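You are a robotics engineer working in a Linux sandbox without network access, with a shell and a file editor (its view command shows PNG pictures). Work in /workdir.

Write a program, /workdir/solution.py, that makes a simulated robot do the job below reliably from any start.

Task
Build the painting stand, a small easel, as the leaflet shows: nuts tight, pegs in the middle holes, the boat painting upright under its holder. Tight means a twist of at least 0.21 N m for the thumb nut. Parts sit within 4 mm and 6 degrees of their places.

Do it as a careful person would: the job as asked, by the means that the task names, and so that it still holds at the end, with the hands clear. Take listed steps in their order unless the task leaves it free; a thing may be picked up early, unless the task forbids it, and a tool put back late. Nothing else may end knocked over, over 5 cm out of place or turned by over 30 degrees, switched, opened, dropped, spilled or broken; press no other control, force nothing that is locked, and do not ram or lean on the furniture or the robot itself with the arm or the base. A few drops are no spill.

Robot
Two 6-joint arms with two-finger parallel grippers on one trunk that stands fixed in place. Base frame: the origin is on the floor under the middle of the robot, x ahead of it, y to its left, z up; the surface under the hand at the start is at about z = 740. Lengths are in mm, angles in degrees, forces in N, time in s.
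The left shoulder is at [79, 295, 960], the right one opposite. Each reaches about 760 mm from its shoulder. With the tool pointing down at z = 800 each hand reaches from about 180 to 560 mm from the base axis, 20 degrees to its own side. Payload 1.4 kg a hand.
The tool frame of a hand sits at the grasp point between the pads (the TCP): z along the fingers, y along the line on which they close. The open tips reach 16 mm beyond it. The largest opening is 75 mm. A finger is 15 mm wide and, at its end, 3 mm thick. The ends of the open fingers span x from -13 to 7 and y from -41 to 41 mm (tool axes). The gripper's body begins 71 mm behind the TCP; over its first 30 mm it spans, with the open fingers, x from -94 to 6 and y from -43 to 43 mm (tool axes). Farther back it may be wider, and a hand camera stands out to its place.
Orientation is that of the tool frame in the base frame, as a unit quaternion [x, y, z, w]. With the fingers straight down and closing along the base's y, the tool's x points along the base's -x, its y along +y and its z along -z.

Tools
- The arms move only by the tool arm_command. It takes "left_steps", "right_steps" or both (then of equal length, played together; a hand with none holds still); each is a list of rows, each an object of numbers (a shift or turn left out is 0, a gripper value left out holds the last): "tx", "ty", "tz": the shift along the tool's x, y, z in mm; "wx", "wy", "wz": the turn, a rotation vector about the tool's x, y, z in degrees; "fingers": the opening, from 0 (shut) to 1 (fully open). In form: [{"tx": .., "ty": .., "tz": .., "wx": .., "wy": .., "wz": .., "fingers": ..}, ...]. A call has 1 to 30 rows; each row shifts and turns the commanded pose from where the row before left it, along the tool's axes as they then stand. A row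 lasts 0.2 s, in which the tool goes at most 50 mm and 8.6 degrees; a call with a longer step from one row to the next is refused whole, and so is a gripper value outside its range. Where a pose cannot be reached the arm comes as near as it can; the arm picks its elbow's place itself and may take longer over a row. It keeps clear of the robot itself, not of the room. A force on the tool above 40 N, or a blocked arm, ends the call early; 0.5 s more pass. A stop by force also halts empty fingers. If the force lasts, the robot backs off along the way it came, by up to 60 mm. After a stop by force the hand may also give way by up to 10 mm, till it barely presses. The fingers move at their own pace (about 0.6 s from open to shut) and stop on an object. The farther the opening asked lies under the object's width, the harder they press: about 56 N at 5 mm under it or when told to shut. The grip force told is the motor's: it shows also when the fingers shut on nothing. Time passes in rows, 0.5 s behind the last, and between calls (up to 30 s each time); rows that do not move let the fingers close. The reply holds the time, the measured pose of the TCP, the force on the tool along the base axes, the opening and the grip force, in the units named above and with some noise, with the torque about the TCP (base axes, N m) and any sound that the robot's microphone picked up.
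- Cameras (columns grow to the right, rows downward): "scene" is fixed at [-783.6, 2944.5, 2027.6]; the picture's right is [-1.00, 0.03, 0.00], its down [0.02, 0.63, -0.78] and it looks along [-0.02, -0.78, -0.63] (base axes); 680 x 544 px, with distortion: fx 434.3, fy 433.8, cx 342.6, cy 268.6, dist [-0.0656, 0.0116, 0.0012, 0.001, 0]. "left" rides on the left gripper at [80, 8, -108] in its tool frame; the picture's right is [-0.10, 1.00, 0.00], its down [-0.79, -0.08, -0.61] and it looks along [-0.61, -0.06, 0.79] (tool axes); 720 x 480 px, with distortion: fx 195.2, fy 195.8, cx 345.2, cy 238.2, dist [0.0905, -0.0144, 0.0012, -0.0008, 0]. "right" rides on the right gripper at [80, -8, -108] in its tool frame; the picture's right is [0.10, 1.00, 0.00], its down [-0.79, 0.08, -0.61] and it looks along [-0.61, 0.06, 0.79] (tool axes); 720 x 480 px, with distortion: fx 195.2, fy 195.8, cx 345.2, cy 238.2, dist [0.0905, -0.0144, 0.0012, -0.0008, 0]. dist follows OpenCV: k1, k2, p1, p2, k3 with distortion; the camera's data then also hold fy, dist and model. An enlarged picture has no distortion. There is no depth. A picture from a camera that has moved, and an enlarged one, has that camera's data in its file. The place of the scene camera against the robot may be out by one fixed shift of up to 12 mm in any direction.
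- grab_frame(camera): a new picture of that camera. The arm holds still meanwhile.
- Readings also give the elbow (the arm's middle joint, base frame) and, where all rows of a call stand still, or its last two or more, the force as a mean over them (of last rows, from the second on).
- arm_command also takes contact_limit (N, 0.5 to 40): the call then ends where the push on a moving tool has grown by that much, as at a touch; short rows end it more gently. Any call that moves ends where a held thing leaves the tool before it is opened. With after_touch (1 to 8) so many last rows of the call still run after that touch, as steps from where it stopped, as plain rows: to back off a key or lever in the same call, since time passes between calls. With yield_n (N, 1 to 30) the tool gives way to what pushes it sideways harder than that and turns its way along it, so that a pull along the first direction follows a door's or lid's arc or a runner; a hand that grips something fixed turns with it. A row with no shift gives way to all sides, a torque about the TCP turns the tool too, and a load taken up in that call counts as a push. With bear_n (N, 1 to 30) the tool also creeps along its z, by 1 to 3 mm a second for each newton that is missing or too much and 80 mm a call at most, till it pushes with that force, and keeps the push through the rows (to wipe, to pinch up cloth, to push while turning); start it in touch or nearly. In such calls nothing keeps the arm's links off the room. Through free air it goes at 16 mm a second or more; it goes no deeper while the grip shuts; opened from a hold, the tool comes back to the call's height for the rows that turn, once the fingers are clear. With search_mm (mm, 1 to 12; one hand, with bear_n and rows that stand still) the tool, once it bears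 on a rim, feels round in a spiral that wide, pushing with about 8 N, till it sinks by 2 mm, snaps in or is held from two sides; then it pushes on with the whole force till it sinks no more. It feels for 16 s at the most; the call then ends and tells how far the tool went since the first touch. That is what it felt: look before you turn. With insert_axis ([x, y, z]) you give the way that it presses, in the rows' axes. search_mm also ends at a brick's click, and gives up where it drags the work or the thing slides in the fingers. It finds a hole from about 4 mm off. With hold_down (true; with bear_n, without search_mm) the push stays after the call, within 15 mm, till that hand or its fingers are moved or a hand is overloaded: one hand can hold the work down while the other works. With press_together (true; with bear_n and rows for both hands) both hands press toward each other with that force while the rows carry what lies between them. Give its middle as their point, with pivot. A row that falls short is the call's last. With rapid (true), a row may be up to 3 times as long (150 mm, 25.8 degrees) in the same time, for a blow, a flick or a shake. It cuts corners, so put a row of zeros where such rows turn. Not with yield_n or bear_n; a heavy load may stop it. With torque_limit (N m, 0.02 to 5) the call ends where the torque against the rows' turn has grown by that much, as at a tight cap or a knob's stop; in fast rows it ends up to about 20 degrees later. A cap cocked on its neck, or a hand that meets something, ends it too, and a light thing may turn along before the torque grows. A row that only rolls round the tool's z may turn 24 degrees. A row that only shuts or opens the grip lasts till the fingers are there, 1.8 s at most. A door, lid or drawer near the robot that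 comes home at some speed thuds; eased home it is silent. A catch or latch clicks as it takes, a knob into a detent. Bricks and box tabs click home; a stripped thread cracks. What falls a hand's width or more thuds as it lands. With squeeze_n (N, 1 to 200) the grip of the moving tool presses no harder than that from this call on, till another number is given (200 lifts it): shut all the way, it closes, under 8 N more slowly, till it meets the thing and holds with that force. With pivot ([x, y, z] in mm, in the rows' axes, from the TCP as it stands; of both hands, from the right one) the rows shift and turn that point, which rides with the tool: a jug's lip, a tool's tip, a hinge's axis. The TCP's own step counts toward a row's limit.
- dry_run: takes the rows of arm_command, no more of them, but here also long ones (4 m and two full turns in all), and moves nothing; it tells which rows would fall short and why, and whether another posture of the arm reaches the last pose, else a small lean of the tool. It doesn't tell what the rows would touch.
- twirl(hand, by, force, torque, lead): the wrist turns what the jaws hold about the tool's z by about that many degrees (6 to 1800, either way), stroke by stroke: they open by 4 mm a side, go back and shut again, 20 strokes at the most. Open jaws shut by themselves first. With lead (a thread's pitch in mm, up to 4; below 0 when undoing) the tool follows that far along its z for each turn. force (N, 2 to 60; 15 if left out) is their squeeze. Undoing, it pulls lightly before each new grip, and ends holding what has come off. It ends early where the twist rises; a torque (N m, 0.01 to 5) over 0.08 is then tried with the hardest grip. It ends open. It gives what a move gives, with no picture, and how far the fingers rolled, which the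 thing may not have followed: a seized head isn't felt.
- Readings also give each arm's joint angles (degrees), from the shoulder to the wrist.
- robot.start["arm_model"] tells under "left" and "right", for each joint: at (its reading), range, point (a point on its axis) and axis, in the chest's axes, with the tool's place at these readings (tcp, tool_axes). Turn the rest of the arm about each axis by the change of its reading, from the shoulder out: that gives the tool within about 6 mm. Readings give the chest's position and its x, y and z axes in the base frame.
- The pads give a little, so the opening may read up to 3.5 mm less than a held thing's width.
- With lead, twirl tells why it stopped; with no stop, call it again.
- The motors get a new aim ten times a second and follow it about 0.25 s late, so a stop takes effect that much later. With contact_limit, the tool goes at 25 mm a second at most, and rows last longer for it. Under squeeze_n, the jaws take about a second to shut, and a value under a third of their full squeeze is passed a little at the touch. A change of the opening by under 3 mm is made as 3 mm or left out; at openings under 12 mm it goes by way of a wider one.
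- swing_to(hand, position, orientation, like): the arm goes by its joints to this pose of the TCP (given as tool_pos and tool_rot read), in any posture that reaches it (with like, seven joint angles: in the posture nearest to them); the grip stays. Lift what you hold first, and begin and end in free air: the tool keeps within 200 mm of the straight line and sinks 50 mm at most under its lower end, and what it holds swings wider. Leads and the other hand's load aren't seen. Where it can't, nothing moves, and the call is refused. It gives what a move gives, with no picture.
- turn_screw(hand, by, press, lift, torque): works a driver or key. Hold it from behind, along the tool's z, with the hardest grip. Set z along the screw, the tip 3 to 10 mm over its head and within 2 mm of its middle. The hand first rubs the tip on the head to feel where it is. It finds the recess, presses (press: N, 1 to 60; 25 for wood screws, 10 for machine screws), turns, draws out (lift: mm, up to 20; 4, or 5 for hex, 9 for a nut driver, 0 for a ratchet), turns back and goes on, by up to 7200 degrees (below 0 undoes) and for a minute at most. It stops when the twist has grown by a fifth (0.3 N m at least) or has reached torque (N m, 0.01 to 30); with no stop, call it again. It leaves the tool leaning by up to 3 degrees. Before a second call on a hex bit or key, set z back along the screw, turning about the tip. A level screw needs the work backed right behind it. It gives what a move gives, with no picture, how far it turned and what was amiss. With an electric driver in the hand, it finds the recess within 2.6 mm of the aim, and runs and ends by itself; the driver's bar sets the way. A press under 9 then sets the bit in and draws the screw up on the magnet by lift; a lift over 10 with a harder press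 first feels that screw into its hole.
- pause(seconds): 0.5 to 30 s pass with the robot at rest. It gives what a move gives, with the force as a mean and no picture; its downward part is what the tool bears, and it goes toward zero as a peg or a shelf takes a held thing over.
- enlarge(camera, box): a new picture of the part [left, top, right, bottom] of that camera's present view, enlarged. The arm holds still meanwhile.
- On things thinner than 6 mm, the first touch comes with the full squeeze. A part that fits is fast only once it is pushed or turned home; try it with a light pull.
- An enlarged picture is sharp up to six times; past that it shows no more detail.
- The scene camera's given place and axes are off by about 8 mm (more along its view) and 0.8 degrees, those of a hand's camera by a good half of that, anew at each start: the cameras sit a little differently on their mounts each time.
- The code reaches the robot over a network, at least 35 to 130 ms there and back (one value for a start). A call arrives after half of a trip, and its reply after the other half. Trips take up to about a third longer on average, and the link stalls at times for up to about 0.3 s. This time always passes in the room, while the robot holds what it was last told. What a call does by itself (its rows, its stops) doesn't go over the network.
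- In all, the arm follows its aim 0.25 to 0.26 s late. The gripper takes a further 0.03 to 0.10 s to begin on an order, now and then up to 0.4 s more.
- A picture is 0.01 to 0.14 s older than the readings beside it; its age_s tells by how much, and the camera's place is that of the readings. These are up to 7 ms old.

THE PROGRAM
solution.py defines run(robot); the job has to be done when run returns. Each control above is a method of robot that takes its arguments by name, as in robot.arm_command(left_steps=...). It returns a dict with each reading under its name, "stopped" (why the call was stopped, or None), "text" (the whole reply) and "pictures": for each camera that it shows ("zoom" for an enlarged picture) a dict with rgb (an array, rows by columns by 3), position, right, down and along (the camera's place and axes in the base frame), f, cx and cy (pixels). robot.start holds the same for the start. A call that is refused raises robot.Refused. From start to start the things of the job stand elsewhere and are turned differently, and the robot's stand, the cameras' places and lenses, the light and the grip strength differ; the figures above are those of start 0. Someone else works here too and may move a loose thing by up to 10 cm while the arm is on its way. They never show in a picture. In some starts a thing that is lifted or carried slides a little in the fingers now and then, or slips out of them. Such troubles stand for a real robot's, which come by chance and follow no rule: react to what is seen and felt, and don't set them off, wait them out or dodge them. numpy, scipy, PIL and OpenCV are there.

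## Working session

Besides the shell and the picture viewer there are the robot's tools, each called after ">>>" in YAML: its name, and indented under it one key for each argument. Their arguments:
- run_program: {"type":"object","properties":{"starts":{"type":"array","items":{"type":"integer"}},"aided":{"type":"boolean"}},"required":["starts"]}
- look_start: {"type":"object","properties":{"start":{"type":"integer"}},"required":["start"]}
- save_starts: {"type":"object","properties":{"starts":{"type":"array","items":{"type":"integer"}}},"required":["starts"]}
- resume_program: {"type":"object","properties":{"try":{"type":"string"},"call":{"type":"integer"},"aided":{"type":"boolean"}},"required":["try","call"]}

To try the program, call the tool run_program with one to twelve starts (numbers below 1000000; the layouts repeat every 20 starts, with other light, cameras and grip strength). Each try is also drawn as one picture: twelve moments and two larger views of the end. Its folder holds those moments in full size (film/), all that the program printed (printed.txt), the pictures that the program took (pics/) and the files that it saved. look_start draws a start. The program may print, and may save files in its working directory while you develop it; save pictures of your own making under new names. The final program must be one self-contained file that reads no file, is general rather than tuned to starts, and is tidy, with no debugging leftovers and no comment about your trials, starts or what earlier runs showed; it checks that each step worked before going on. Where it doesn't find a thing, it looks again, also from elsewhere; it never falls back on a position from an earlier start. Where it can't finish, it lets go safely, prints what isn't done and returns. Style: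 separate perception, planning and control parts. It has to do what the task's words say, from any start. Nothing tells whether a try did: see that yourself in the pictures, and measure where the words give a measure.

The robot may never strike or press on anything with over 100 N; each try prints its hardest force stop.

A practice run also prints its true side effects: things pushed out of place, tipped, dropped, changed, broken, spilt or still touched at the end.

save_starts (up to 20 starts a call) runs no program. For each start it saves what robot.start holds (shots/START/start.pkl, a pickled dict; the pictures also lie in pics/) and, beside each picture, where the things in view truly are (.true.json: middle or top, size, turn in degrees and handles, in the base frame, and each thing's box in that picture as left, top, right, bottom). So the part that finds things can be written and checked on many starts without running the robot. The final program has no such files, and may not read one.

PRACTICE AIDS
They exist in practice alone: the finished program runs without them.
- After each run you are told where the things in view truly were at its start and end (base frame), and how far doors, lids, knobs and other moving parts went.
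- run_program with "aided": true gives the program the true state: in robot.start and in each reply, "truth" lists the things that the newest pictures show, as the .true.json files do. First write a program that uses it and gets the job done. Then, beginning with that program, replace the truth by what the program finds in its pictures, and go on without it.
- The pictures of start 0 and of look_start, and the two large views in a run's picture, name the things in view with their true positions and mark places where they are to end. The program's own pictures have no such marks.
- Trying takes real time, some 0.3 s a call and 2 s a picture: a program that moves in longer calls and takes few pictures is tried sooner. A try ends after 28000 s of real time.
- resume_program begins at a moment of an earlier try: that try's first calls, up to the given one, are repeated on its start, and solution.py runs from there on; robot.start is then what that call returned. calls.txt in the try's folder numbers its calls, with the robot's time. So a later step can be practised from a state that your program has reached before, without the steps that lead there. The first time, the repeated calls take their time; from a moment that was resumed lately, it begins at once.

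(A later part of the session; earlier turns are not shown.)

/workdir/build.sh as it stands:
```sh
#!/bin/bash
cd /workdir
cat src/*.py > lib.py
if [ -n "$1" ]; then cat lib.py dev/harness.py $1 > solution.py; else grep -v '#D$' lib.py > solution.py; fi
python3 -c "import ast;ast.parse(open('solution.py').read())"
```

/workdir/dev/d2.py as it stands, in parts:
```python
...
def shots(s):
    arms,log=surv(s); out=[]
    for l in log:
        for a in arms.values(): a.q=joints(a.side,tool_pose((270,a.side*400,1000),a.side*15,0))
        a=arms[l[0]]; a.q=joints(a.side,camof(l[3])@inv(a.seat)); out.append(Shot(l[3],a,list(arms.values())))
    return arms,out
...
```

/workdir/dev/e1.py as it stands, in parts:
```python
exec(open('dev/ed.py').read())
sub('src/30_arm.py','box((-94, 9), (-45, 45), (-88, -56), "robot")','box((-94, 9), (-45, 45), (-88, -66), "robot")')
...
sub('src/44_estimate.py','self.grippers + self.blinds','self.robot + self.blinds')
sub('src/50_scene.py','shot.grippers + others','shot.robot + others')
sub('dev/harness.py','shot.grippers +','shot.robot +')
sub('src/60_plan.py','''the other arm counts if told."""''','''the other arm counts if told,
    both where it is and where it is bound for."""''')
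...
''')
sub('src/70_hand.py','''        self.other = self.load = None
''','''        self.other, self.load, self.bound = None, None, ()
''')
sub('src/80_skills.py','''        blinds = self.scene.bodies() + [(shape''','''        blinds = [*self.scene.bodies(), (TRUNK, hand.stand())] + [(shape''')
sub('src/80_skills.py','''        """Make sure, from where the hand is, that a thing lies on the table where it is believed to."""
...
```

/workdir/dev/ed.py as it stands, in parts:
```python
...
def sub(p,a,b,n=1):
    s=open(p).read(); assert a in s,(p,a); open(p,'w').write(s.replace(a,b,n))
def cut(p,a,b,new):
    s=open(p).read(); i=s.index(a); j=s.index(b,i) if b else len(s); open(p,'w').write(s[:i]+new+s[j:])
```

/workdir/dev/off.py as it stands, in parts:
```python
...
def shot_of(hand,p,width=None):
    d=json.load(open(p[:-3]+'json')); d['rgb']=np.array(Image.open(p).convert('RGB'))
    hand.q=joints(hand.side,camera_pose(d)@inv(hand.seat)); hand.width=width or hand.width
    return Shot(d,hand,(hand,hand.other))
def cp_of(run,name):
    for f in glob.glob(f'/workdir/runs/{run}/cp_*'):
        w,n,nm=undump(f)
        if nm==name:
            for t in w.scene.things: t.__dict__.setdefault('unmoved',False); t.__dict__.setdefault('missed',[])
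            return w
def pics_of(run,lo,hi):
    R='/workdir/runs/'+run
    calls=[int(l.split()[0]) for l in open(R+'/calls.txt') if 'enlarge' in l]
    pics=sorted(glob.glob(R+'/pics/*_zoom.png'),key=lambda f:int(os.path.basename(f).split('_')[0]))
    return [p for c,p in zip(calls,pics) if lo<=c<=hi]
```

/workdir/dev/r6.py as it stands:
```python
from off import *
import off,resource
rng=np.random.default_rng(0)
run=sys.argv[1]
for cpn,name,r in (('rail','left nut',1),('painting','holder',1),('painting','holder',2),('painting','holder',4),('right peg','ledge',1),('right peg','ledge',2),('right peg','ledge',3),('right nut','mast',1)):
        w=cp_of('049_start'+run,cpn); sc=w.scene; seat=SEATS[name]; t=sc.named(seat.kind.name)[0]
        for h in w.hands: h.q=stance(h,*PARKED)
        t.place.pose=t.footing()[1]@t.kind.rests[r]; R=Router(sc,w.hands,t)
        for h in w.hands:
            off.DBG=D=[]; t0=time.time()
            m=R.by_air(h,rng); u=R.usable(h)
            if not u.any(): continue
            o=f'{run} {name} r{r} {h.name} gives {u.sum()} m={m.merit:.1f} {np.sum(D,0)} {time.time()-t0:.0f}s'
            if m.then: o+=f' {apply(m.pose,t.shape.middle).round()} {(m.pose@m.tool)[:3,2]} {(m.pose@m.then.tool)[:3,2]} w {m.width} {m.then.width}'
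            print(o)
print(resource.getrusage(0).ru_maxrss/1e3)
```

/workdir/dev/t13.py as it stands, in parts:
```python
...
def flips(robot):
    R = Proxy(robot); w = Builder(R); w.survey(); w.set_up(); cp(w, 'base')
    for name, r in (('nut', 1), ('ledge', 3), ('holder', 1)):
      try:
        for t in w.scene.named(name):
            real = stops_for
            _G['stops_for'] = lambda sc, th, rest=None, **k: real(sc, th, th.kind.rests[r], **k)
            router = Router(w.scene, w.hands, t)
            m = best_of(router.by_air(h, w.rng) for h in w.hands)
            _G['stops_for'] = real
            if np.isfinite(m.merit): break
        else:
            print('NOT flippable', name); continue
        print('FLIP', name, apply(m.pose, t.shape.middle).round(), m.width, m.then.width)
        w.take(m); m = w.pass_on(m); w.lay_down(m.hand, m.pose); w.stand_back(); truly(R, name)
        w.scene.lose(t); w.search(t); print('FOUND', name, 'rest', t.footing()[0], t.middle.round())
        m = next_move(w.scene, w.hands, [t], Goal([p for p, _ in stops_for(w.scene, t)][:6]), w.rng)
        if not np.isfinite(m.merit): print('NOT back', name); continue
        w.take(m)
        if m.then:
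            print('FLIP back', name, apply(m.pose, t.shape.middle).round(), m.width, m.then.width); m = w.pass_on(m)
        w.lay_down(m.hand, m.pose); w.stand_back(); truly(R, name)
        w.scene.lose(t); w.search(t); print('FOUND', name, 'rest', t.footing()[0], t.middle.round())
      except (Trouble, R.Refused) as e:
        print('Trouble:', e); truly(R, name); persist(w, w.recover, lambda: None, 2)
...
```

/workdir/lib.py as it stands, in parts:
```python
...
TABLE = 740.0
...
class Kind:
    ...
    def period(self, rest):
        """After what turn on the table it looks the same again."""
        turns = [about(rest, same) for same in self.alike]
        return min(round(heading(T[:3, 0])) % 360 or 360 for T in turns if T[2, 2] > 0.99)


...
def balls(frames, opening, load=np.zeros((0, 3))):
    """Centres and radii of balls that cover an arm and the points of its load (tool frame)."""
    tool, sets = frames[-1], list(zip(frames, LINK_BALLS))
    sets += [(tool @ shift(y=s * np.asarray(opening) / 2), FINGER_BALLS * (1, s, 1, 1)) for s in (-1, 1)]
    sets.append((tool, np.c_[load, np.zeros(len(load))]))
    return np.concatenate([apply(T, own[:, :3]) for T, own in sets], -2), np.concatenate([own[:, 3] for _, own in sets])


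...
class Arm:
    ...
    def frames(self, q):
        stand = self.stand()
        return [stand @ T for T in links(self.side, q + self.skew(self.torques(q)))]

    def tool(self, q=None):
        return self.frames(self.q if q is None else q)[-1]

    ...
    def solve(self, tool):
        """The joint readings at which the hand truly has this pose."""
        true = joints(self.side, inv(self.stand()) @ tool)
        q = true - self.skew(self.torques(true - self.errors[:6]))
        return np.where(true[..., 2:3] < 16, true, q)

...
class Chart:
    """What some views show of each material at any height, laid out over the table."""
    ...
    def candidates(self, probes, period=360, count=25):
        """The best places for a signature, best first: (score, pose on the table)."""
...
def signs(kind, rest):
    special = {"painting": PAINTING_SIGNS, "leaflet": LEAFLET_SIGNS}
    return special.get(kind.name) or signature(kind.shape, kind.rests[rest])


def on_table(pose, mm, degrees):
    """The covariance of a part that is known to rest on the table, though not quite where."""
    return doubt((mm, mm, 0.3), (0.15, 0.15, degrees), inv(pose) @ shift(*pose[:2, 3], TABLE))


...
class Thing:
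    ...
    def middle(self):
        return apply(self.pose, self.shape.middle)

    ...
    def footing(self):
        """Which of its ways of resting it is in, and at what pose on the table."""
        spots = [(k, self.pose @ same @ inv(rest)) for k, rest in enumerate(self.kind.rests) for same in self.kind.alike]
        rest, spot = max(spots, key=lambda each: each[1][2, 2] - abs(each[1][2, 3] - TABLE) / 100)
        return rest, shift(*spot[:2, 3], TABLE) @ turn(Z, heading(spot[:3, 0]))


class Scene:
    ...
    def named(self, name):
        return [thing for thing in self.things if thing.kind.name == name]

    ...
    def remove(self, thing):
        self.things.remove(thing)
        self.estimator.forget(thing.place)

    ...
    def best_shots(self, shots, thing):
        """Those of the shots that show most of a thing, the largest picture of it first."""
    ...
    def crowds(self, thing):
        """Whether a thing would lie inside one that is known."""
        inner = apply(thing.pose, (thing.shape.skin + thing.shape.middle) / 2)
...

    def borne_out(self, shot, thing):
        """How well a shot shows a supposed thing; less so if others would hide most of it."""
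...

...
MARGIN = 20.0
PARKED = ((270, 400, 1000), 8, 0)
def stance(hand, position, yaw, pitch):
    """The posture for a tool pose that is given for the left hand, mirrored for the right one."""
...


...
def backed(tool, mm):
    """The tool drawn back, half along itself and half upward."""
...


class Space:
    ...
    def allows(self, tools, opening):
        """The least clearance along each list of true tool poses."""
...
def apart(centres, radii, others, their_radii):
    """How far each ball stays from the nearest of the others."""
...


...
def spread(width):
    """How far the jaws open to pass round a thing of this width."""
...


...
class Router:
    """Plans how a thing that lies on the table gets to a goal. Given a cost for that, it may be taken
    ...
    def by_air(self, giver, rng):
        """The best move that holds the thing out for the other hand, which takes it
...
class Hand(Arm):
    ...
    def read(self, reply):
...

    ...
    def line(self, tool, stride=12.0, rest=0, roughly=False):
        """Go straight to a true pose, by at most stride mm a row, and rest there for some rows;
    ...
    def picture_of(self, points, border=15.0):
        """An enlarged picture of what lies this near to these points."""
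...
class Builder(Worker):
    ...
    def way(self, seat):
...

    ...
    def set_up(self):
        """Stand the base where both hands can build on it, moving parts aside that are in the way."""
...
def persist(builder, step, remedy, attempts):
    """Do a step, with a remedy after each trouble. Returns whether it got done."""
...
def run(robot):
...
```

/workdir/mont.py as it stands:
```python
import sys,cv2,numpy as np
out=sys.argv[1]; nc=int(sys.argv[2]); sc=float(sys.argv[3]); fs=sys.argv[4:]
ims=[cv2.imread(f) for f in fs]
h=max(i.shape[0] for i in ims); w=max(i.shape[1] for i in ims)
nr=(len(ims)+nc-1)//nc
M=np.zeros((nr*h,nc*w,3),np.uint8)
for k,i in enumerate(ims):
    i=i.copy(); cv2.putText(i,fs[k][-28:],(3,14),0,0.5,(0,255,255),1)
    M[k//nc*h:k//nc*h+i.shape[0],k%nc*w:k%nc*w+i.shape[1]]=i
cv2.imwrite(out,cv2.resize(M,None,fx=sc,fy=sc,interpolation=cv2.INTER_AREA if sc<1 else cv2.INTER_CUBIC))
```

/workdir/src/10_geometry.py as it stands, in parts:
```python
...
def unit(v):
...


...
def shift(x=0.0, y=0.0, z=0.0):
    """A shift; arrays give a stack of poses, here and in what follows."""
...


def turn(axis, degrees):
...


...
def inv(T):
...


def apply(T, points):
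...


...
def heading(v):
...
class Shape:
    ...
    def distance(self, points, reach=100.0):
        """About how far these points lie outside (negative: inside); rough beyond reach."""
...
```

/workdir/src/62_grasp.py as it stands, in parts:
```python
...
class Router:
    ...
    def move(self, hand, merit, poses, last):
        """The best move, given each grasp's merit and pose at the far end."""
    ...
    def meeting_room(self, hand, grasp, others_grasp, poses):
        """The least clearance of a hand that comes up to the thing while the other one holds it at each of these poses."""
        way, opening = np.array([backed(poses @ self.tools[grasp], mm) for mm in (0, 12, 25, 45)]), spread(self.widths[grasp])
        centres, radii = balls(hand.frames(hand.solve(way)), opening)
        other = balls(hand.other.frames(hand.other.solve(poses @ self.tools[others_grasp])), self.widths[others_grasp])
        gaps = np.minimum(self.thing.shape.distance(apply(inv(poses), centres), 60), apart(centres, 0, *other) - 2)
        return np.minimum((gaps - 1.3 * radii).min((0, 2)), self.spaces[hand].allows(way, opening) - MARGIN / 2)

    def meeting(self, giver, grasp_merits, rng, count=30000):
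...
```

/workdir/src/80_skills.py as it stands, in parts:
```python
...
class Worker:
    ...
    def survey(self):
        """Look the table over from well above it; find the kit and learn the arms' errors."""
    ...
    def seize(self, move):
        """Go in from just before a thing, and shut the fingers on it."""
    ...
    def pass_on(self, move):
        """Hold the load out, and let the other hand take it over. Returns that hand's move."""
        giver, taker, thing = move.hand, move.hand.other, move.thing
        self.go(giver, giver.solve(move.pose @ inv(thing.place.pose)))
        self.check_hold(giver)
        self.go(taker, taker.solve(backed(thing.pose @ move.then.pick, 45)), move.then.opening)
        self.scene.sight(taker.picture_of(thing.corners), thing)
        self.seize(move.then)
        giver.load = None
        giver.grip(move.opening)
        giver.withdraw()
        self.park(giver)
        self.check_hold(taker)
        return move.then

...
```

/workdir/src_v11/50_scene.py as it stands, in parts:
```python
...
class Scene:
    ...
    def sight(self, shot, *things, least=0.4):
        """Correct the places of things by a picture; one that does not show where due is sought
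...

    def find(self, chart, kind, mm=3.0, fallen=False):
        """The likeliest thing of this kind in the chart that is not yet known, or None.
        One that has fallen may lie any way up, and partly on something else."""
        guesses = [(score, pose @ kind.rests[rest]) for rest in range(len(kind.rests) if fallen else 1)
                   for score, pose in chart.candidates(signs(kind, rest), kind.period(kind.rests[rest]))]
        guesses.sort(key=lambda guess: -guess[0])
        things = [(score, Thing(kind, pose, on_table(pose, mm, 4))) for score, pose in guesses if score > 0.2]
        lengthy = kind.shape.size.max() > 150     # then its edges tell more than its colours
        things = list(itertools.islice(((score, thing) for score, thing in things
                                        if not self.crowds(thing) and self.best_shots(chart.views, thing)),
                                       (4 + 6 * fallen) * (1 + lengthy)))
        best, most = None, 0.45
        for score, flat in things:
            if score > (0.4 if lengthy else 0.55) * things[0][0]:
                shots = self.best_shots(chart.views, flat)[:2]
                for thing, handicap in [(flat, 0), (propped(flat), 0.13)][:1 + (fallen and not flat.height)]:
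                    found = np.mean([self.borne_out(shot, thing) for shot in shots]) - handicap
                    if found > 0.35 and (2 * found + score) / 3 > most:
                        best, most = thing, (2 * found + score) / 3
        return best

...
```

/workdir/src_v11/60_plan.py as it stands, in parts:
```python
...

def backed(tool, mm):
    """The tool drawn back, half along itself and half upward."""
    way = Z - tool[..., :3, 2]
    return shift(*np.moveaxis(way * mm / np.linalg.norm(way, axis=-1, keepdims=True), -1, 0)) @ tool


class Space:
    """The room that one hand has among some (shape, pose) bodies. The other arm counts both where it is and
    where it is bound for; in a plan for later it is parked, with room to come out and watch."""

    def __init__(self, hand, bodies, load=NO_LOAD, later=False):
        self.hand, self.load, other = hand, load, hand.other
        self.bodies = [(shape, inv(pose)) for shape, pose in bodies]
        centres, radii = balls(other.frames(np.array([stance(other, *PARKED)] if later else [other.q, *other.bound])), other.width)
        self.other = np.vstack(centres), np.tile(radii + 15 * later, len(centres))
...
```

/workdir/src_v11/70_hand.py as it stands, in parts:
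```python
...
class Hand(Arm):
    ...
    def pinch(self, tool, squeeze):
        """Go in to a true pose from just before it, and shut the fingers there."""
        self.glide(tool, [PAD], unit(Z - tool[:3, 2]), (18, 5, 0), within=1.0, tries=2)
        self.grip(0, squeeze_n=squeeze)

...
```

```bash
cd /workdir/runs && awk '/FLIP nut/{f=1} /FLIP ledge/{f=0} f' 050_start3/log.txt | cut -c1-150; awk '/FLIP holder/{f=1} f' 050_start3/log.txt | cut -c1-150 | tail -22;  awk '/FLIP holder/{f=1} f' 050_start14/log.txt | cut -c1-150; cat ../pic.py; tail -30 050_start14/calls.txt | cut -c1-200 | grep -n -i 'squeeze' 
```

```text
FLIP nut [541. 129. 908.] 28.0 28.0
[68] take nut left m=8.3 last=False at [ 265. -128.  762.] z=[  0.   0. -10.] w=28.0 skew=0
  s9 l nut 0.78/102 [ 1.5 -1.4 -1.3 -0.3 -0.3  0.2] x1 
  s10 l nut* 0.82/95 [ 1.4 -0.8 -1.  -0.4 -0.3  0.1] x0 
  width 26.9
[76] pass_on
  s11 l nut* 0.76/95 [ 0.8 -0.6 -1.6  0.   0.  -0. ] x1 
  s12 r nut* 0.58/54 [-0.5 -1.3 -6.5 -0.6 -0.6 -0.1] x5 
Trouble: the grip on the nut is amiss
TRUE nut {(486, -305, 747, 0), (549, 129, 907, 73)}
[91] put_away
  s13 l nut* 0.77/95 [-0.8  0.5  1.4 -0.2 -0.2 -0.1] x0 
  s14 l nut 0.80/105 [-0.5  0.7 -1.3 -0.3 -0.5  0.5] x1 
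  s15 l base 0.76/690 [ 1.1 -1.9 -0.3 -0.3 -0.3 -0.1] x1 
  colours 0.75
  s35 r holder* 0.76/188 [-0.2 -1.1  0.2 -0.5 -0.5 -0.1] x0 
  width 55.0
[208] pass_on
  s36 r holder* 0.57/187 [-0.1  0.  -0.6  0.3  0.   0. ] x0 
  s37 l holder* 0.54/235 [ 0.5 -1.  -0.  -1.2 -0.3 -0. ] x2 
  s38 l holder* 0.59/295 [-0.2 -0.2  1.5  0.3 -0.   0.3] x0 
  s39 l holder* 0.66/292 [ 0.  -0.2  0.4  1.1  0.2  0. ] x0 
  s40 l holder 0.66/311 [-2.6 -0.1 -1.5  0.4 -0.2 -0.4] x2 
  colours 0.74
TRUE holder {(549, 100, 752, 180)}
[238] search holder[540. 101. 752.]
  s41 l holder 0.37/88 [-0.2 -1.4  1.1 -0.5  9.6 -0. ] holder 0.41/88 [-0.5 -2.   1.1 -1.4 10.1 -0.3] x-1 NO
FOUND holder rest 2 [327. 255. 766.]
[249] take holder left m=21.2 last=False at [334. 253. 780.] z=[-3.  1. -9.] w=56.0 skew=0
  s42 l holder 0.13/181 [ 6.9 -0.6  2.5 -0.5  3.6  0.1] holder 0.16/193 [23.1  0.6  0.  -2.3  7.3  4.8] x-1 NO
Trouble: the holder is not where it was
TRUE holder {(549, 100, 752, 180)}
  s43 l base 0.80/687 [-1.2 -0.   0.   0.1 -0.   0.1] x0 
[259] search holder[327. 255. 766.]
  s44 l holder 0.52/107 [ 0.9 -0.1  4.9 -0.8  0.5  8. ] x4 
  s45 l holder 0.53/91 [-3.3  7.9 -2.5 -3.9 -0.3  0.2] x34 
FLIP holder [ 482.   65. 1057.] 56.0 56.0
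[223] take holder right m=14.8 last=False at [ 186. -437.  764.] z=[-1.  5. -9.] w=56.0 skew=0
  s41 r holder 0.80/193 [-1.2  0.  -0.9 -0.1 -0.1  0.5] x1 
  colours 0.74
  s42 r holder* 0.84/163 [-0.1 -0.2 -0.2 -0.4 -0.1  0.4] x0 
  width 55.1
[233] pass_on
  s43 r holder* 0.56/178 [-0.1 -0.  -0.4 -0.   0.4  0.1] x0 
  s44 l holder* 0.56/323 [ 0.2 -0.1  2.   1.2  0.2  0.2] x4 
Trouble: the grip on the holder is amiss
TRUE holder {(495, 60, 1052, 116)}
[252] put_away
  s45 r holder* 0.74/191 [-0.  -0.2  0.5 -1.5 -0.  -0.1] x0 
  s46 r holder 0.82/227 [-0.6  0.1 -0.3 -0.1 -0.1  0.1] x0 
  s47 r base 0.79/690 [ 2.8 -3.2  0.9  0.   0.2  0. ] x2 
import sys,glob,os,subprocess
R=glob.glob('runs/'+sys.argv[1])[0]; lo,hi=map(int,sys.argv[2:4])
calls=[int(l.split()[0]) for l in open(R+'/calls.txt') if 'enlarge' in l]
pics=sorted(glob.glob(R+'/pics/*_zoom.png'),key=lambda f:int(os.path.basename(f).split('_')[0]))
sel=[(c,p) for c,p in zip(calls,pics) if lo<=c<=hi]
print(len(calls),len(pics),[(c,os.path.basename(p)[:-9]) for c,p in sel])
if len(sys.argv)>4: subprocess.run(['python3','mont.py','v/a.png',sys.argv[4],sys.argv[5]]+[p for c,p in sel])
```

```bash
cd /workdir && sed -n 86,91p runs/050_start3/calls.txt | cut -c1-260; sed -n 247,251p runs/050_start14/calls.txt | cut -c1-260; python3 pic.py 050_start3 238 249;  python3 mont.py v/a.png 3 0.55 runs/050_start3/s12.jpg runs/050_start14/s44.jpg runs/050_start3/s37.jpg runs/050_start3/s40.jpg runs/050_start3/s41.jpg runs/050_start3/s45.jpg
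```

```text
86 162.5 s arm_command
87 164.4 s arm_command
88 164.5 s grab_frame
89 164.6 s grab_frame
90 164.7 s grab_frame
91 165.7 s arm_command
247 552.9 s grab_frame
248 553.0 s grab_frame
249 553.1 s grab_frame
250 554.1 s arm_command
251 559.6 s arm_command
70 70 [(240, '272'), (242, '274'), (244, '276'), (247, '280'), (249, '282')]
```

View /workdir/v/a.png

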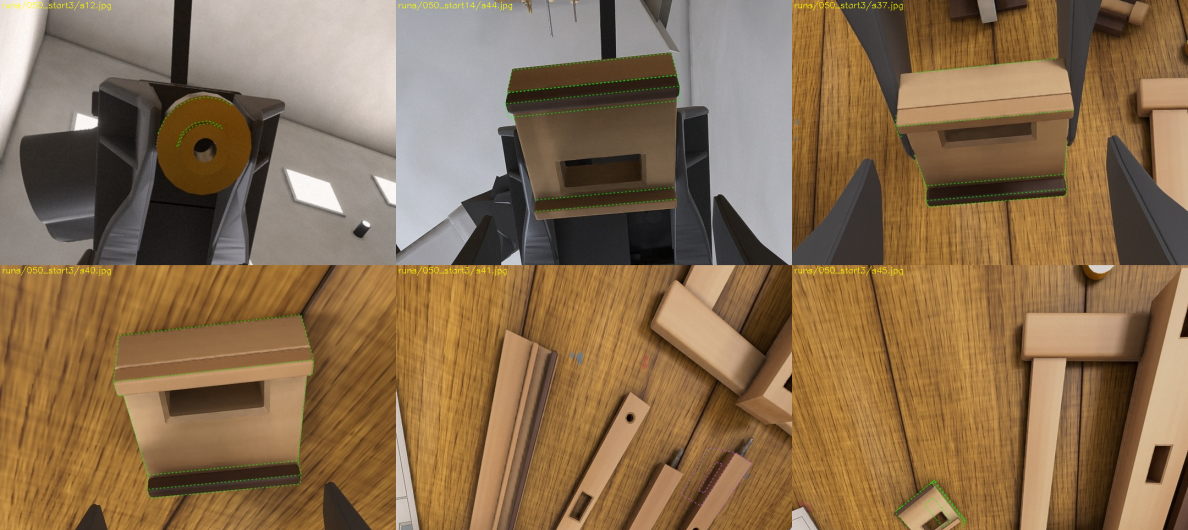

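```bash
cd /workdir/dev && cat > r8.py <<'E'
from off import *
w=cp_of('050_start3','base'); sc=w.scene; h=w.hands[0]
t=sc.named('holder')[0]; sc.remove(t)
n=sc.named('nut'); n=[x for x in n if x.middle[1]>-200][0]; n.place.pose=shift(356,-98,TABLE)
sc.named('ledge')[0].place.pose=shift(538,337,TABLE)@turn(Z,-90)
w.hands[1].q=stance(w.hands[1],*PARKED)
P=pics_of('050_start3',240,247); shots=[shot_of(h,p,71) for p in P]
for s in shots: s.blinds=[(x.shape,x.pose) for x in sc.things if x.height]
kind=t.kind
for k in (2,3):
  ch=Chart(shots[:k])
  for r in range(len(kind.rests)):
    for score,pose in ch.candidates(signs(kind,r),kind.period(kind.rests[r]))[:2]:
        th=Thing(kind,pose@kind.rests[r],on_table(pose@kind.rests[r],3,4)); bs=sc.best_shots(shots[:k],th)[:2]
        print(k,r,round(score,2),pose[:2,3],round(heading(pose[:3,0])),sc.crowds(th),[round(sc.borne_out(s,th),2) for s in bs])
import subprocess; os.chdir('/workdir'); subprocess.run(['python3','mont.py','v/a.png','2','0.6']+P)
E
OMP_NUM_THREADS=1 python3 r8.py
```

```text
2 0 0.62 [537.  99.] -149 False [0.33, 0.42]
2 0 0.6 [534.  99.] -74 False [0.11, 0.09]
2 1 0.68 [537.  99.] 26 False [0.62, 0.6]
2 1 0.46 [540.  96.] 116 False [0.33, 0.3]
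2 2 0.69 [513. 237.] 90 True [0.2]
2 2 0.66 [522. 222.] -60 True [0.11]
2 3 0.71 [492. 228.] 90 False [0.18]
2 3 0.64 [510. 237.] -75 True [0.1]
2 4 0.91 [495. 225.] 0 False [0.13]
2 4 0.9 [498. 231.] -165 False [0.07]
2 5 0.91 [495. 225.] 0 False [0.12]
2 5 0.9 [495. 225.] 180 False [0.15]
3 0 0.6 [534. 102.] 25 False [0.45, 0.59]
3 0 0.6 [537.  99.] -149 False [0.33, 0.42]
3 1 0.72 [537.  99.] 26 False [0.62, 0.6]
3 1 0.48 [540.  96.] 116 False [0.33, 0.3]
3 2 0.69 [513. 237.] 90 True [0.2]
3 2 0.66 [522. 222.] -60 True [0.11]
3 3 0.71 [492. 228.] 90 False [0.18]
3 3 0.64 [510. 237.] -75 True [0.1]
3 4 0.91 [495. 225.] 0 False [0.13]
3 4 0.9 [498. 231.] -165 False [0.07]
3 5 0.91 [495. 225.] 0 False [0.12]
3 5 0.9 [495. 225.] 180 False [0.15]
```

View /workdir/v/a.png

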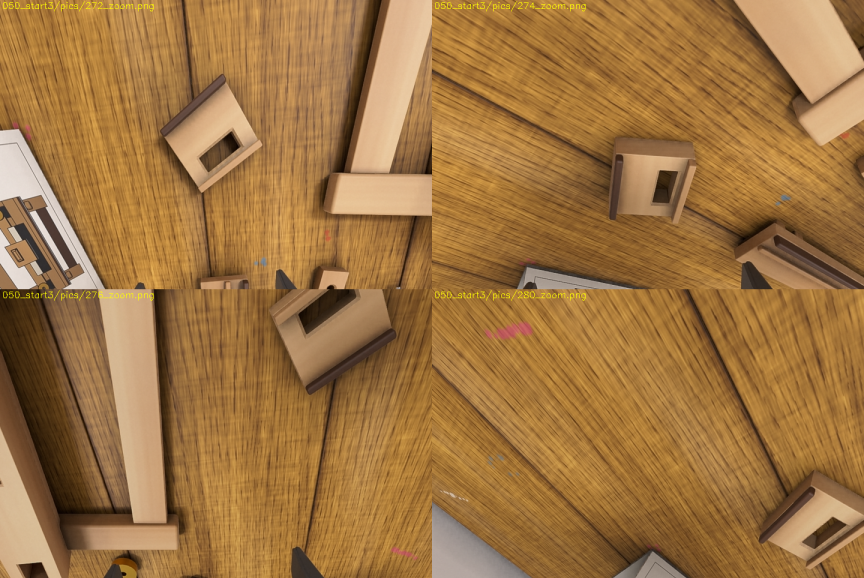

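```bash
cd /workdir && sed -n 72,174p src/44_estimate.py; grep -n "def fit_part" -A12 src/42_fit.py
```

```text
    def camera_slopes(self, q):
        return np.hstack([self.slopes(q)[:, :16], carry(self.tool(q) @ self.mount())])


class Shot(View):
    """A view from a hand's camera, with how both arms stood and the tall things that hide the table."""

    def __init__(self, picture, arm, arms):
        super().__init__(picture, None)
        self.arm, self.blinds = arm, []
        self.postures, self.widths = {a: a.q for a in arms}, {a: round(a.width) for a in arms}
        self.refresh()

    def refresh(self):
        """Place the camera and the robot's own parts by what is now known of the arms' errors."""
        self.tools = {arm: arm.tool(q) for arm, q in self.postures.items()}
        self.pose = self.tools[self.arm] @ self.arm.mount()
        self.robot = [(shape, tool) for arm, tool in self.tools.items() for shape in gripper(self.widths[arm])]
        self.robot.append((TRUNK, self.arm.stand()))

    def materials(self):
        return materials(self, self.robot + self.blinds)


class Place:
    """Where something is: in the base frame, or in the tool frame of the arm that carries it."""

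    def __init__(self, pose, covariance, carrier=None):
        self.pose, self.first_covariance, self.carrier = pose, covariance, carrier

    def pose_in(self, shot):
        return shot.tools[self.carrier] @ self.pose if self.carrier else self.pose


class Estimator:
    """A Kalman filter over both arms' errors and the places that it tracks."""

    def __init__(self, arms):
        self.arms, self.places = list(arms), []
        self.spread = np.tile(Arm.SPREAD, len(arms))
        self.covariance = np.diag(self.spread ** 2)

    def span(self, item):
        n = len(Arm.SPREAD)
        if item in self.arms:
            return np.arange(n) + n * self.arms.index(item)
        return np.arange(6) + len(self.spread) + 6 * self.places.index(item)

    def track(self, place):
        self.places.append(place)
        self.covariance = block_diag(self.covariance, place.first_covariance)

    def forget(self, place):
        self.covariance = np.delete(np.delete(self.covariance, self.span(place), 0), self.span(place), 1)
        self.places.remove(place)

    def loosen(self, item, covariance):
        self.covariance[np.ix_(self.span(item), self.span(item))] += covariance

    def slopes(self, shot, place):
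        """How a place seems to step in a shot for a step of each unknown, and of the camera alone."""
        back = carry(inv(place.pose_in(shot)))
        slopes = np.zeros((6, len(self.covariance)))
        slopes[:, self.span(shot.arm)] = -back @ shot.arm.camera_slopes(shot.postures[shot.arm])
        if place.carrier:
            slopes[:, self.span(place.carrier)] += back @ place.carrier.slopes(shot.postures[place.carrier])
        if place in self.places:
            slopes[:, self.span(place)] = np.eye(6)
        return slopes, back @ carry(shot.tools[shot.arm]) * (place.carrier is not shot.arm)

    def expected(self, shot, place):
        """The covariance of where a shot will show a place."""
        slopes, shaken = self.slopes(shot, place)
        return slopes @ self.covariance @ slopes.T + 4 * shaken @ SHAKE @ shaken.T + place.first_covariance * (place not in self.places)

    def update(self, shot, fits):
        """Take in what one shot shows of some places; fits is {place: Fit}."""
        for arm in self.arms:
            self.loosen(arm, np.diag(0.01 * Arm.SPREAD) ** 2)
        seen = {place: inv(shot.pose) @ fit.pose for place, fit in fits.items()}
        information = block_diag(*(fit.information for fit in fits.values()))
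        rough = block_diag(*(doubt(0.15, 0.1, inv(fit.pose) @ shot.pose @ shift(z=200)) for fit in fits.values()))
        unity, moved = np.eye(len(rough)), np.zeros(len(self.covariance))
        for _ in range(2):
            slopes, shaken = (np.vstack(part) for part in zip(*(self.slopes(shot, place) for place in fits)))
            miss = np.concatenate([to_step(inv(place.pose_in(shot)) @ shot.pose @ seen[place]) for place in fits]) + slopes @ moved
            noise, due = rough + shaken @ SHAKE @ shaken.T, slopes @ self.covariance @ slopes.T
            surprise = miss @ np.linalg.solve(unity + information @ (due + noise), information) @ miss
            damping = 1 + surprise / (15 * len(fits))
            gain = self.covariance @ slopes.T @ np.linalg.solve(damping * unity + information @ (due + damping * noise), information)
            self.move(gain @ miss - moved)
            moved = gain @ miss
            shot.refresh()
        self.covariance -= gain @ slopes @ self.covariance
        self.covariance = (self.covariance + self.covariance.T) / 2
        return surprise

    def move(self, step):
        for arm in self.arms:
            arm.errors = arm.errors + step[self.span(arm)]
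        for place in self.places:
            place.pose = place.pose @ from_step(step[self.span(place)])
79:def fit_part(view, shape, expected, covariance, others=()):
80-    """The best fit of a part near its expected pose; covariance tells how near."""
81-    spread = np.sqrt(np.linalg.eigvalsh((carry(shift(*-shape.middle)) @ covariance
82-                                         @ carry(shift(*-shape.middle)).T)[:3, :3])[-1])
83-    distance = np.linalg.norm(apply(expected, shape.middle) - view.pose[:3, 3])
84-    reach = float(np.clip(2.5 * spread * view.f[0] / distance, 4, 110))
85-    starts = [expected] + (slides(view, shape, expected, others, reach, 3) if reach > 6 else [])
86-    first = int(np.clip(reach / 2, 5, 16))
87-    stiffness = np.linalg.inv(covariance)
88-
89-    def merit(fit):
90-        strayed = to_step(inv(expected) @ fit.pose)
91-        return fit.found - 0.003 * strayed @ stiffness @ strayed
```

```bash
cd /workdir && python3 - <<'E'
exec(open('dev/ed.py').read())
sub('src/62_grasp.py','''        return np.minimum((gaps - 1.3 * radii).min((0, 2)), self.spaces[hand].allows(way, opening) - MARGIN / 2)
''','''        shut = apart(*balls(hand.frames(hand.solve(way[0])), self.widths[grasp]), *other) - 3
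        return np.min([(gaps - 1.3 * radii).min((0, 2)), shut.min(1), self.spaces[hand].allows(way, opening) - MARGIN / 2], axis=0)
''')
sub('src/80_skills.py','''        self.scene.sight(taker.picture_of(thing.corners), thing)
        self.seize(move.then)
''','''        for mm in (45, 25):
            taker.line(backed(thing.pose @ move.then.pick, mm))
            self.scene.sight(taker.picture_of(thing.corners), thing)
        self.seize(move.then)
''')
cut('src/50_scene.py','''        guesses = [(score, pose @ kind.rests[rest]) for rest in range(len(kind.rests) if fallen else 1)''','''        best, most = None, 0.45
''','''        lengthy = kind.shape.size.max() > 150     # then its edges tell more than its colours
        things = [guess for rest in range(len(kind.rests) if fallen else 1)
                  for guess in itertools.islice(self.guesses(chart, kind, rest, mm), (4 + 2 * fallen) * (1 + lengthy))]
''')
sub('src/50_scene.py','* things[0][0]:','* max(score for score, _ in things):')
sub('src/50_scene.py','''    def find(self, chart, kind, mm=3.0, fallen=False):''','''    def guesses(self, chart, kind, rest, mm):
        """(score, thing) for the free places whose colours suit a kind in one of its rests, the best first."""
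        for score, spot in chart.candidates(signs(kind, rest), kind.period(kind.rests[rest])):
            pose = spot @ kind.rests[rest]
            thing = Thing(kind, pose, on_table(pose, mm, 4))
            if score > 0.2 and not self.crowds(thing) and self.best_shots(chart.views, thing):
                yield score, thing

    def find(self, chart, kind, mm=3.0, fallen=False):''')
sub('dev/t13.py','w.survey(); w.set_up();','w.survey(); persist(w, w.set_up, w.recover, 4);')
E
./build.sh dev/t13.py; grep -n "def find(" -A20 src/50_scene.py; cd dev; (OMP_NUM_THREADS=1 python3 r6.py 123 > /tmp/a.txt 2>&1 &  OMP_NUM_THREADS=1 python3 r6.py 114 > /tmp/b.txt 2>&1; wait); cat /tmp/a.txt /tmp/b.txt | cut -c1-130
```

```text
221:    def find(self, chart, kind, mm=3.0, fallen=False):
222-        """The likeliest thing of this kind in the chart that is not yet known, or None.
223-        One that has fallen may lie any way up, and partly on something else."""
224-        lengthy = kind.shape.size.max() > 150     # then its edges tell more than its colours
225-        things = [guess for rest in range(len(kind.rests) if fallen else 1)
226-                  for guess in itertools.islice(self.guesses(chart, kind, rest, mm), (4 + 2 * fallen) * (1 + lengthy))]
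227-        best, most = None, 0.45
228-        for score, flat in things:
229-            if score > (0.4 if lengthy else 0.55) * max(score for score, _ in things):
230-                shots = self.best_shots(chart.views, flat)[:2]
231-                for thing, handicap in [(flat, 0), (propped(flat), 0.13)][:1 + (fallen and not flat.height)]:
232-                    found = np.mean([self.borne_out(shot, thing) for shot in shots]) - handicap
233-                    if found > 0.35 and (2 * found + score) / 3 > most:
234-                        best, most = thing, (2 * found + score) / 3
235-        return best
236-
237-    def adopt(self, thing, shots):
238-        """Take in a thing that was found. Parts and the rests on which they come count as things of their own."""
239-        self.add(thing)
240-        shots = self.best_shots(shots, thing)
241-        for shot in shots:
123 left nut r1 left gives 26 m=7.1 0.0 7s [521. 120. 894.] [ 0.3 -0.9 -0.2] [-0.  1.  0.] w 28.0 28.0
123 left nut r1 right gives 40 m=7.0 0.0 6s [511. 131. 929.] [ 0.2  1.  -0.2] [ 0.2 -1.  -0.2] w 28.0 28.0
123 holder r1 right gives 77 m=10.8 0.0 6s [501.  11. 971.] [ 0.3  1.  -0. ] [ 0.1 -0.8 -0.6] w 56.0 56.0
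123 holder r2 right gives 320 m=-inf 0.0 7s [568. -71. 855.] [ 0.6 -0.7 -0.2] [ 0.8 -0.4 -0.5] w 56.0 56.0
123 holder r4 right gives 55 m=-inf 0.0 6s [541. -35. 858.] [ 0.7 -0.2 -0.7] [ 0.6 -0.3 -0.7] w 56.0 52.0
123 ledge r1 left gives 16 m=20.0 0.0 9s [ 603.  157. 1016.] [ 0.7 -0.7  0. ] [ 0.7  0.7 -0.2] w 12.0 44.0
123 ledge r2 left gives 16 m=19.3 0.0 9s [ 575.  -28. 1058.] [ 0.5 -0.9 -0. ] [ 0.8  0.4 -0.4] w 21.0 44.0
123 ledge r3 left gives 36 m=16.2 0.0 9s [ 271. -109. 1078.] [ 0.2 -1.  -0.2] [-0.1  0.9 -0.5] w 44.0 44.0
123 mast r1 left gives 142 m=7.6 0.0 8s [ 326. -274.  859.] [-0.2 -0.7 -0.6] [-0.   0.7 -0.7] w 12.0 30.0
394.812
114 left nut r1 right gives 150 m=6.2 0.0 8s [502.  78. 860.] [-0.   1.  -0.2] [ 0.3 -0.9 -0.3] w 28.0 28.0
114 holder r1 right gives 19 m=-inf 0.0 7s [447.  95. 865.] [ 0.1 -1.  -0. ] [-0.1 -0.9 -0.4] w 56.0 56.0
114 holder r2 right gives 68 m=-inf 0.0 6s [ 550. -139.  863.] [ 0.2 -1.   0.1] [ 0.2 -0.9 -0.4] w 56.0 56.0
114 holder r4 right gives 34 m=-inf 0.0 7s [377.  92. 851.] [ 0.4 -0.4 -0.8] [ 0.4  0.2 -0.9] w 56.0 52.0
114 ledge r1 left gives 19 m=16.7 0.0 9s [400. 131. 993.] [ 0.2 -1.  -0.2] [ 1.   0.2 -0.2] w 12.0 44.0
114 ledge r1 right gives 1 m=13.6 0.0 8s [278. 248. 844.] [-0.   0.8 -0.6] [-0.4 -0.5 -0.7] w 12.0 44.0
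114 ledge r2 left gives 18 m=19.2 0.0 8s [ 539. -150. 1065.] [ 0.5 -0.9  0. ] [ 0.8  0.4 -0.5] w 21.0 44.0
114 ledge r2 right gives 1 m=16.9 0.0 8s [482. 289. 941.] [0.8 0.5 0.2] [ 0.4 -0.7 -0.6] w 21.0 44.0
114 ledge r3 left gives 25 m=16.2 0.0 9s [511. -32. 964.] [ 0.1 -1.   0. ] [-0.1  0.9 -0.4] w 44.0 44.0
114 mast r1 left gives 78 m=12.4 0.0 8s [ 503.   -9. 1189.] [ 0.8 -0.5  0.2] [0.5 0.8 0.2] w 12.0 30.0
494.796
```

```bash
cd /workdir/dev && cat > r9.py <<'E'
from off import *
rng=np.random.default_rng(0)
w=cp_of('049_start114','painting'); sc=w.scene; t=sc.named('holder')[0]
for h in w.hands: h.q=stance(h,*PARKED)
t.place.pose=t.footing()[1]@t.kind.rests[1]; R=Router(sc,w.hands,t)
mr=Router.meeting_room; L=[]
def f(s,hand,g,o,poses):
    way, opening = np.array([backed(poses @ s.tools[g], mm) for mm in (0, 12, 25, 45)]), spread(s.widths[g])
    centres, radii = balls(hand.frames(hand.solve(way)), opening)
    other = balls(hand.other.frames(hand.other.solve(poses @ s.tools[o])), s.widths[o])
    a=(s.thing.shape.distance(apply(inv(poses), centres), 60)-1.3*radii).min(2); b=(apart(centres, 0, *other) - 2-1.3*radii).min(2)
    L.append(np.c_[s.widths[g],s.widths[o],a.T,b.T,s.spaces[hand].allows(way, opening)-10,np.full(len(g),hand.side)])
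    return mr(s,hand,g,o,poses)
Router.meeting_room=f
R.by_air(w.hands[1],rng); L=np.vstack(L)
for side in (-1,1):
  for same in (0,1):
    M=L[((L[:,0]==L[:,1])==same)&(L[:,-1]==side)]; print(side,same,len(M),(M[:,2:11]>1).mean(0).round(2).tolist())
E
OMP_NUM_THREADS=1 python3 r9.py
```

```text
-1 0 623 [1.0, 0.57, 0.48, 0.98, 0.98, 1.0, 0.99, 1.0, 0.19]
-1 1 1177 [1.0, 0.62, 0.57, 0.94, 0.55, 0.29, 0.95, 1.0, 0.2]
1 0 623 [1.0, 0.51, 0.61, 0.99, 0.98, 1.0, 1.0, 1.0, 0.81]
1 1 1177 [1.0, 0.68, 0.58, 0.96, 0.5, 0.32, 0.93, 1.0, 0.85]
```

```bash
cd /workdir && python3 - <<'E'
exec(open('dev/ed.py').read())
cut('src/60_plan.py','def backed(tool, mm):','class Space','''def way_out(tool):
    """The way by which the fingers leave what lies between them: half along themselves and half upward, along its faces."""
    way = Z - tool[..., :3, 1] * tool[..., 2:3, 1] - tool[..., :3, 2]
    return way / np.linalg.norm(way, axis=-1, keepdims=True)


def backed(tool, mm):
    return shift(*np.moveaxis(way_out(tool) * mm, -1, 0)) @ tool


''')
sub('src/70_hand.py','unit(Z - tool[:3, 2]), (18','way_out(tool), (18')
E
./build.sh dev/t13.py; cd dev; (OMP_NUM_THREADS=1 python3 r6.py 123 > /tmp/a.txt 2>&1 &  OMP_NUM_THREADS=1 python3 r6.py 114 > /tmp/b.txt 2>&1; wait); cat /tmp/a.txt /tmp/b.txt | cut -c1-130 | grep -v ledge;  (OMP_NUM_THREADS=1 python3 p2.py 0 1 2 3 4 5 6 7 8 9 > /tmp/a.txt 2>&1 &  OMP_NUM_THREADS=1 python3 p2.py 10 11 12 13 14 15 16 17 18 19 > /tmp/b.txt 2>&1; wait); cat /tmp/a.txt /tmp/b.txt | cut -c1-230
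```

```text
123 left nut r1 left gives 26 m=12.2 0.0 6s [505. 101. 893.] [ 0.2 -1.  -0.1] [-0.1  1.  -0.1] w 28.0 28.0
123 left nut r1 right gives 40 m=11.9 0.0 5s [ 512.  102. 1033.] [-0.   1.  -0.1] [ 0.4 -0.9 -0.2] w 28.0 28.0
123 holder r1 right gives 77 m=19.1 0.0 6s [542. -36. 880.] [ 0.1  1.  -0.2] [-0.  -0.9 -0.4] w 52.0 56.0
123 holder r2 right gives 320 m=23.8 0.0 6s [579.  22. 877.] [ 0.5  0.6 -0.6] [ 0.4 -0.9 -0.3] w 56.0 52.0
123 holder r4 right gives 55 m=-inf 0.0 6s [541. -35. 858.] [ 0.7 -0.2 -0.7] [ 0.6 -0.3 -0.7] w 56.0 52.0
123 mast r1 left gives 142 m=11.5 0.0 8s [ 322. -203.  989.] [ 0.8 -0.6 -0.2] [ 0.   0.4 -0.9] w 12.0 30.0
391.872
114 left nut r1 right gives 150 m=12.3 0.0 7s [519. 192. 998.] [-0.2  1.   0.1] [ 0.5 -0.9 -0.1] w 28.0 28.0
114 holder r1 right gives 19 m=18.4 0.0 6s [ 498. -101.  921.] [ 0.   1.  -0.3] [-0.1 -1.   0.1] w 56.0 52.0
114 holder r2 right gives 68 m=22.8 0.0 7s [ 566. -194.  936.] [ 0.3  0.4 -0.9] [ 0.4 -0.9  0.2] w 56.0 52.0
114 holder r4 right gives 34 m=-inf 0.0 6s [377.  92. 851.] [ 0.4 -0.4 -0.8] [ 0.4  0.2 -0.9] w 56.0 52.0
114 mast r1 left gives 78 m=15.1 0.0 8s [305. 172. 878.] [-0.1 -0.4 -0.9] [ 1.   0.1 -0.2] w 12.0 30.0
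444.768
0 12 [325.  30.] -97 r13 <nut 1.0> upr:l8 upr:l8 rai:l9 nut:l5 nut:r5 mas:l7 peg:r11 peg:r9 led:l4 pai:r10@8 hol:r12>r11
1 30 [325.  15.] -97 [nut:12]r13 upr:l7 upr:l9>l9 rai:l9 nut:r4 nut:r6 mas:l7 peg:r10>r10 peg:r8 led:l4 pai:l11@8 hol:r12>r11
2 11 [325.   0.] -97 r13 <nut -1.1:3[ 502. -380.  747.]> upr:l8 upr:l9 rai:l8 nut:r5 nut:r6 mas:l7 peg:r11 peg:r9 led:l4 pai:r-5@25 hol:r10
3 19 [325.  60.] -97 [mast:5]l13 upr:l6 upr:l9>l9 rai:l9 nut:l6 nut:r6 mas:l7 peg:r11 peg:r6 led:l4 pai:r7@15 hol:r12>r11
4 15 [353.  45.] -104 l12 upr:l9 upr:l8>l9 rai:l8 nut:l6 nut:r6 mas:l7 peg:l8 peg:r8 led:l4 pai:r13 hol:r10
5 12 [395. 135.] -90 l13 <nut -inf:-inf P10@0[ 358. -340.  830.]-90:2[ 502. -140.  747.]> upr:l8 upr:l10 rai:l4 nut:l4 nut:l4 mas:l7 peg:l11 peg:r11 led:l4 pai:r15>r13 hol:r8>l6
6 18 [325.  15.] -97 [mast:5][nut:12]l13 upr:l8 upr:l10>l9 rai:l8 nut:r4 nut:r6 mas:l7 peg:r7 peg:r9 led:l4 pai:l9>l13 hol:r11
7 25 [325. -15.] -97 l14>r13 upr:l7 upr:l10>l9 rai:l7 nut:l5 nut:r6 mas:l7 peg:r10>r10 peg:r9 led:l4 pai:r13 hol:r4
8 15 [325.   0.] -97 l13 upr:l6 upr:l9>l9 rai:l8 nut:l5 nut:r6 mas:l7 peg:r11 peg:r9 led:l4 pai:l12 hol:r11
9 16 [353. -90.] -83 [nut:12]r13 upr:l9 upr:l9 rai:l7 nut:r5 nut:r6 mas:l6 peg:r11 peg:r11 led:DRAG[-60.   0.]left2@25w44.0[-36.  -0.  23.][ 0.3  0.6 -0.8]l4 pai:r3@21>l13 hol:r8>l7
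10 15 [353. -60.] -83 [mast:5]r13 upr:l8 upr:l9 rai:l7 nut:r5 nut:r6 mas:l7 peg:r11 peg:r11 led:l6>l4 pai:r8@15>l12 hol:r6
11 33 [325.   0.] -97 [mast:5]l13 upr:l5 upr:l10>l9 rai:l8 nut:l6 nut:r5 mas:l7 peg:r10>r10 peg:r9 led:l7>l5 pai:r13 hol:r12>r11
12 22 [325. -15.] -97 [nut:12]r13 upr:l8 upr:l8 rai:l8 nut:l6 nut:r6 mas:l7 peg:r10>r10 peg:r9 led:l4 pai:r11@8 hol:r10
13 16 [ 339. -105.] -90 r11 <nut -0.9:3[ 538. -220.  747.]> upr:l9 upr:l2 rai:l7 nut:r6 nut:r6 mas:l7 peg:r11 peg:r11 led:DRAG[-52.  30.]left7@8w44.0[-49.   0.  23.][ 0.1 -0.5 -0.9]l4 pai:r15>l13 hol:r8>r7
14 35 [ 339. -120.] -90 l13 upr:l6 upr:r7>r7 rai:l7 nut:r6 nut:r7>r6 mas:l6 peg:r12>l11 peg:r9 led:l6>l4 pai:r15>l13 hol:r7>r6
15 18 [325.  30.] -97 [nut:11]l11 upr:l8 upr:l10>l9 rai:l9 nut:r4 nut:r6 mas:l7 peg:r11 peg:r9 led:l4 pai:r11@8 hol:r12>r11
16 36 [353.  45.] -104 [rail:12][nut:11]l6 upr:l9 upr:l9 rai:l8>l8 nut:r5>l5 nut:r6 mas:l7 peg:r11>r10 peg:r8 led:l4 pai:r13 hol:r12>r11
17 30 [ 339. -105.] -90 r13 upr:l9 upr:l4>r6 rai:l6 nut:r5 nut:r6 mas:DRAG[58. 16.]left-3@0w0[ 26. -13. 162.][-0.6 -0.1 -0.8]l7 peg:r12>l11 peg:r11 led:l4 pai:r15>l13 hol:r7>r6
18 11 [353. -90.] -83 r13 upr:l9 upr:l9 rai:l7 nut:r5 nut:r6 mas:l6 peg:r11 peg:r11 led:l4 pai:r11@8>l13 hol:r9>l8
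19 36 [325.  45.] -97 r13 upr:l6 upr:l8>l9 rai:l9 nut:l7>l6 nut:r6 mas:l7 peg:r11 peg:r9 led:l6>l5 pai:r13 hol:r12>r11
```

```bash
cd /workdir && sed -i "s/for name, r in (('nut', 1), ('ledge', 3), ('holder', 1)):/for name, r in (('nut', 1), ('ledge', 2), ('holder', 1), ('ledge', 1), ('nut', 1)):/" dev/t13.py && ./build.sh dev/t13.py
```

```text
(no output)
```

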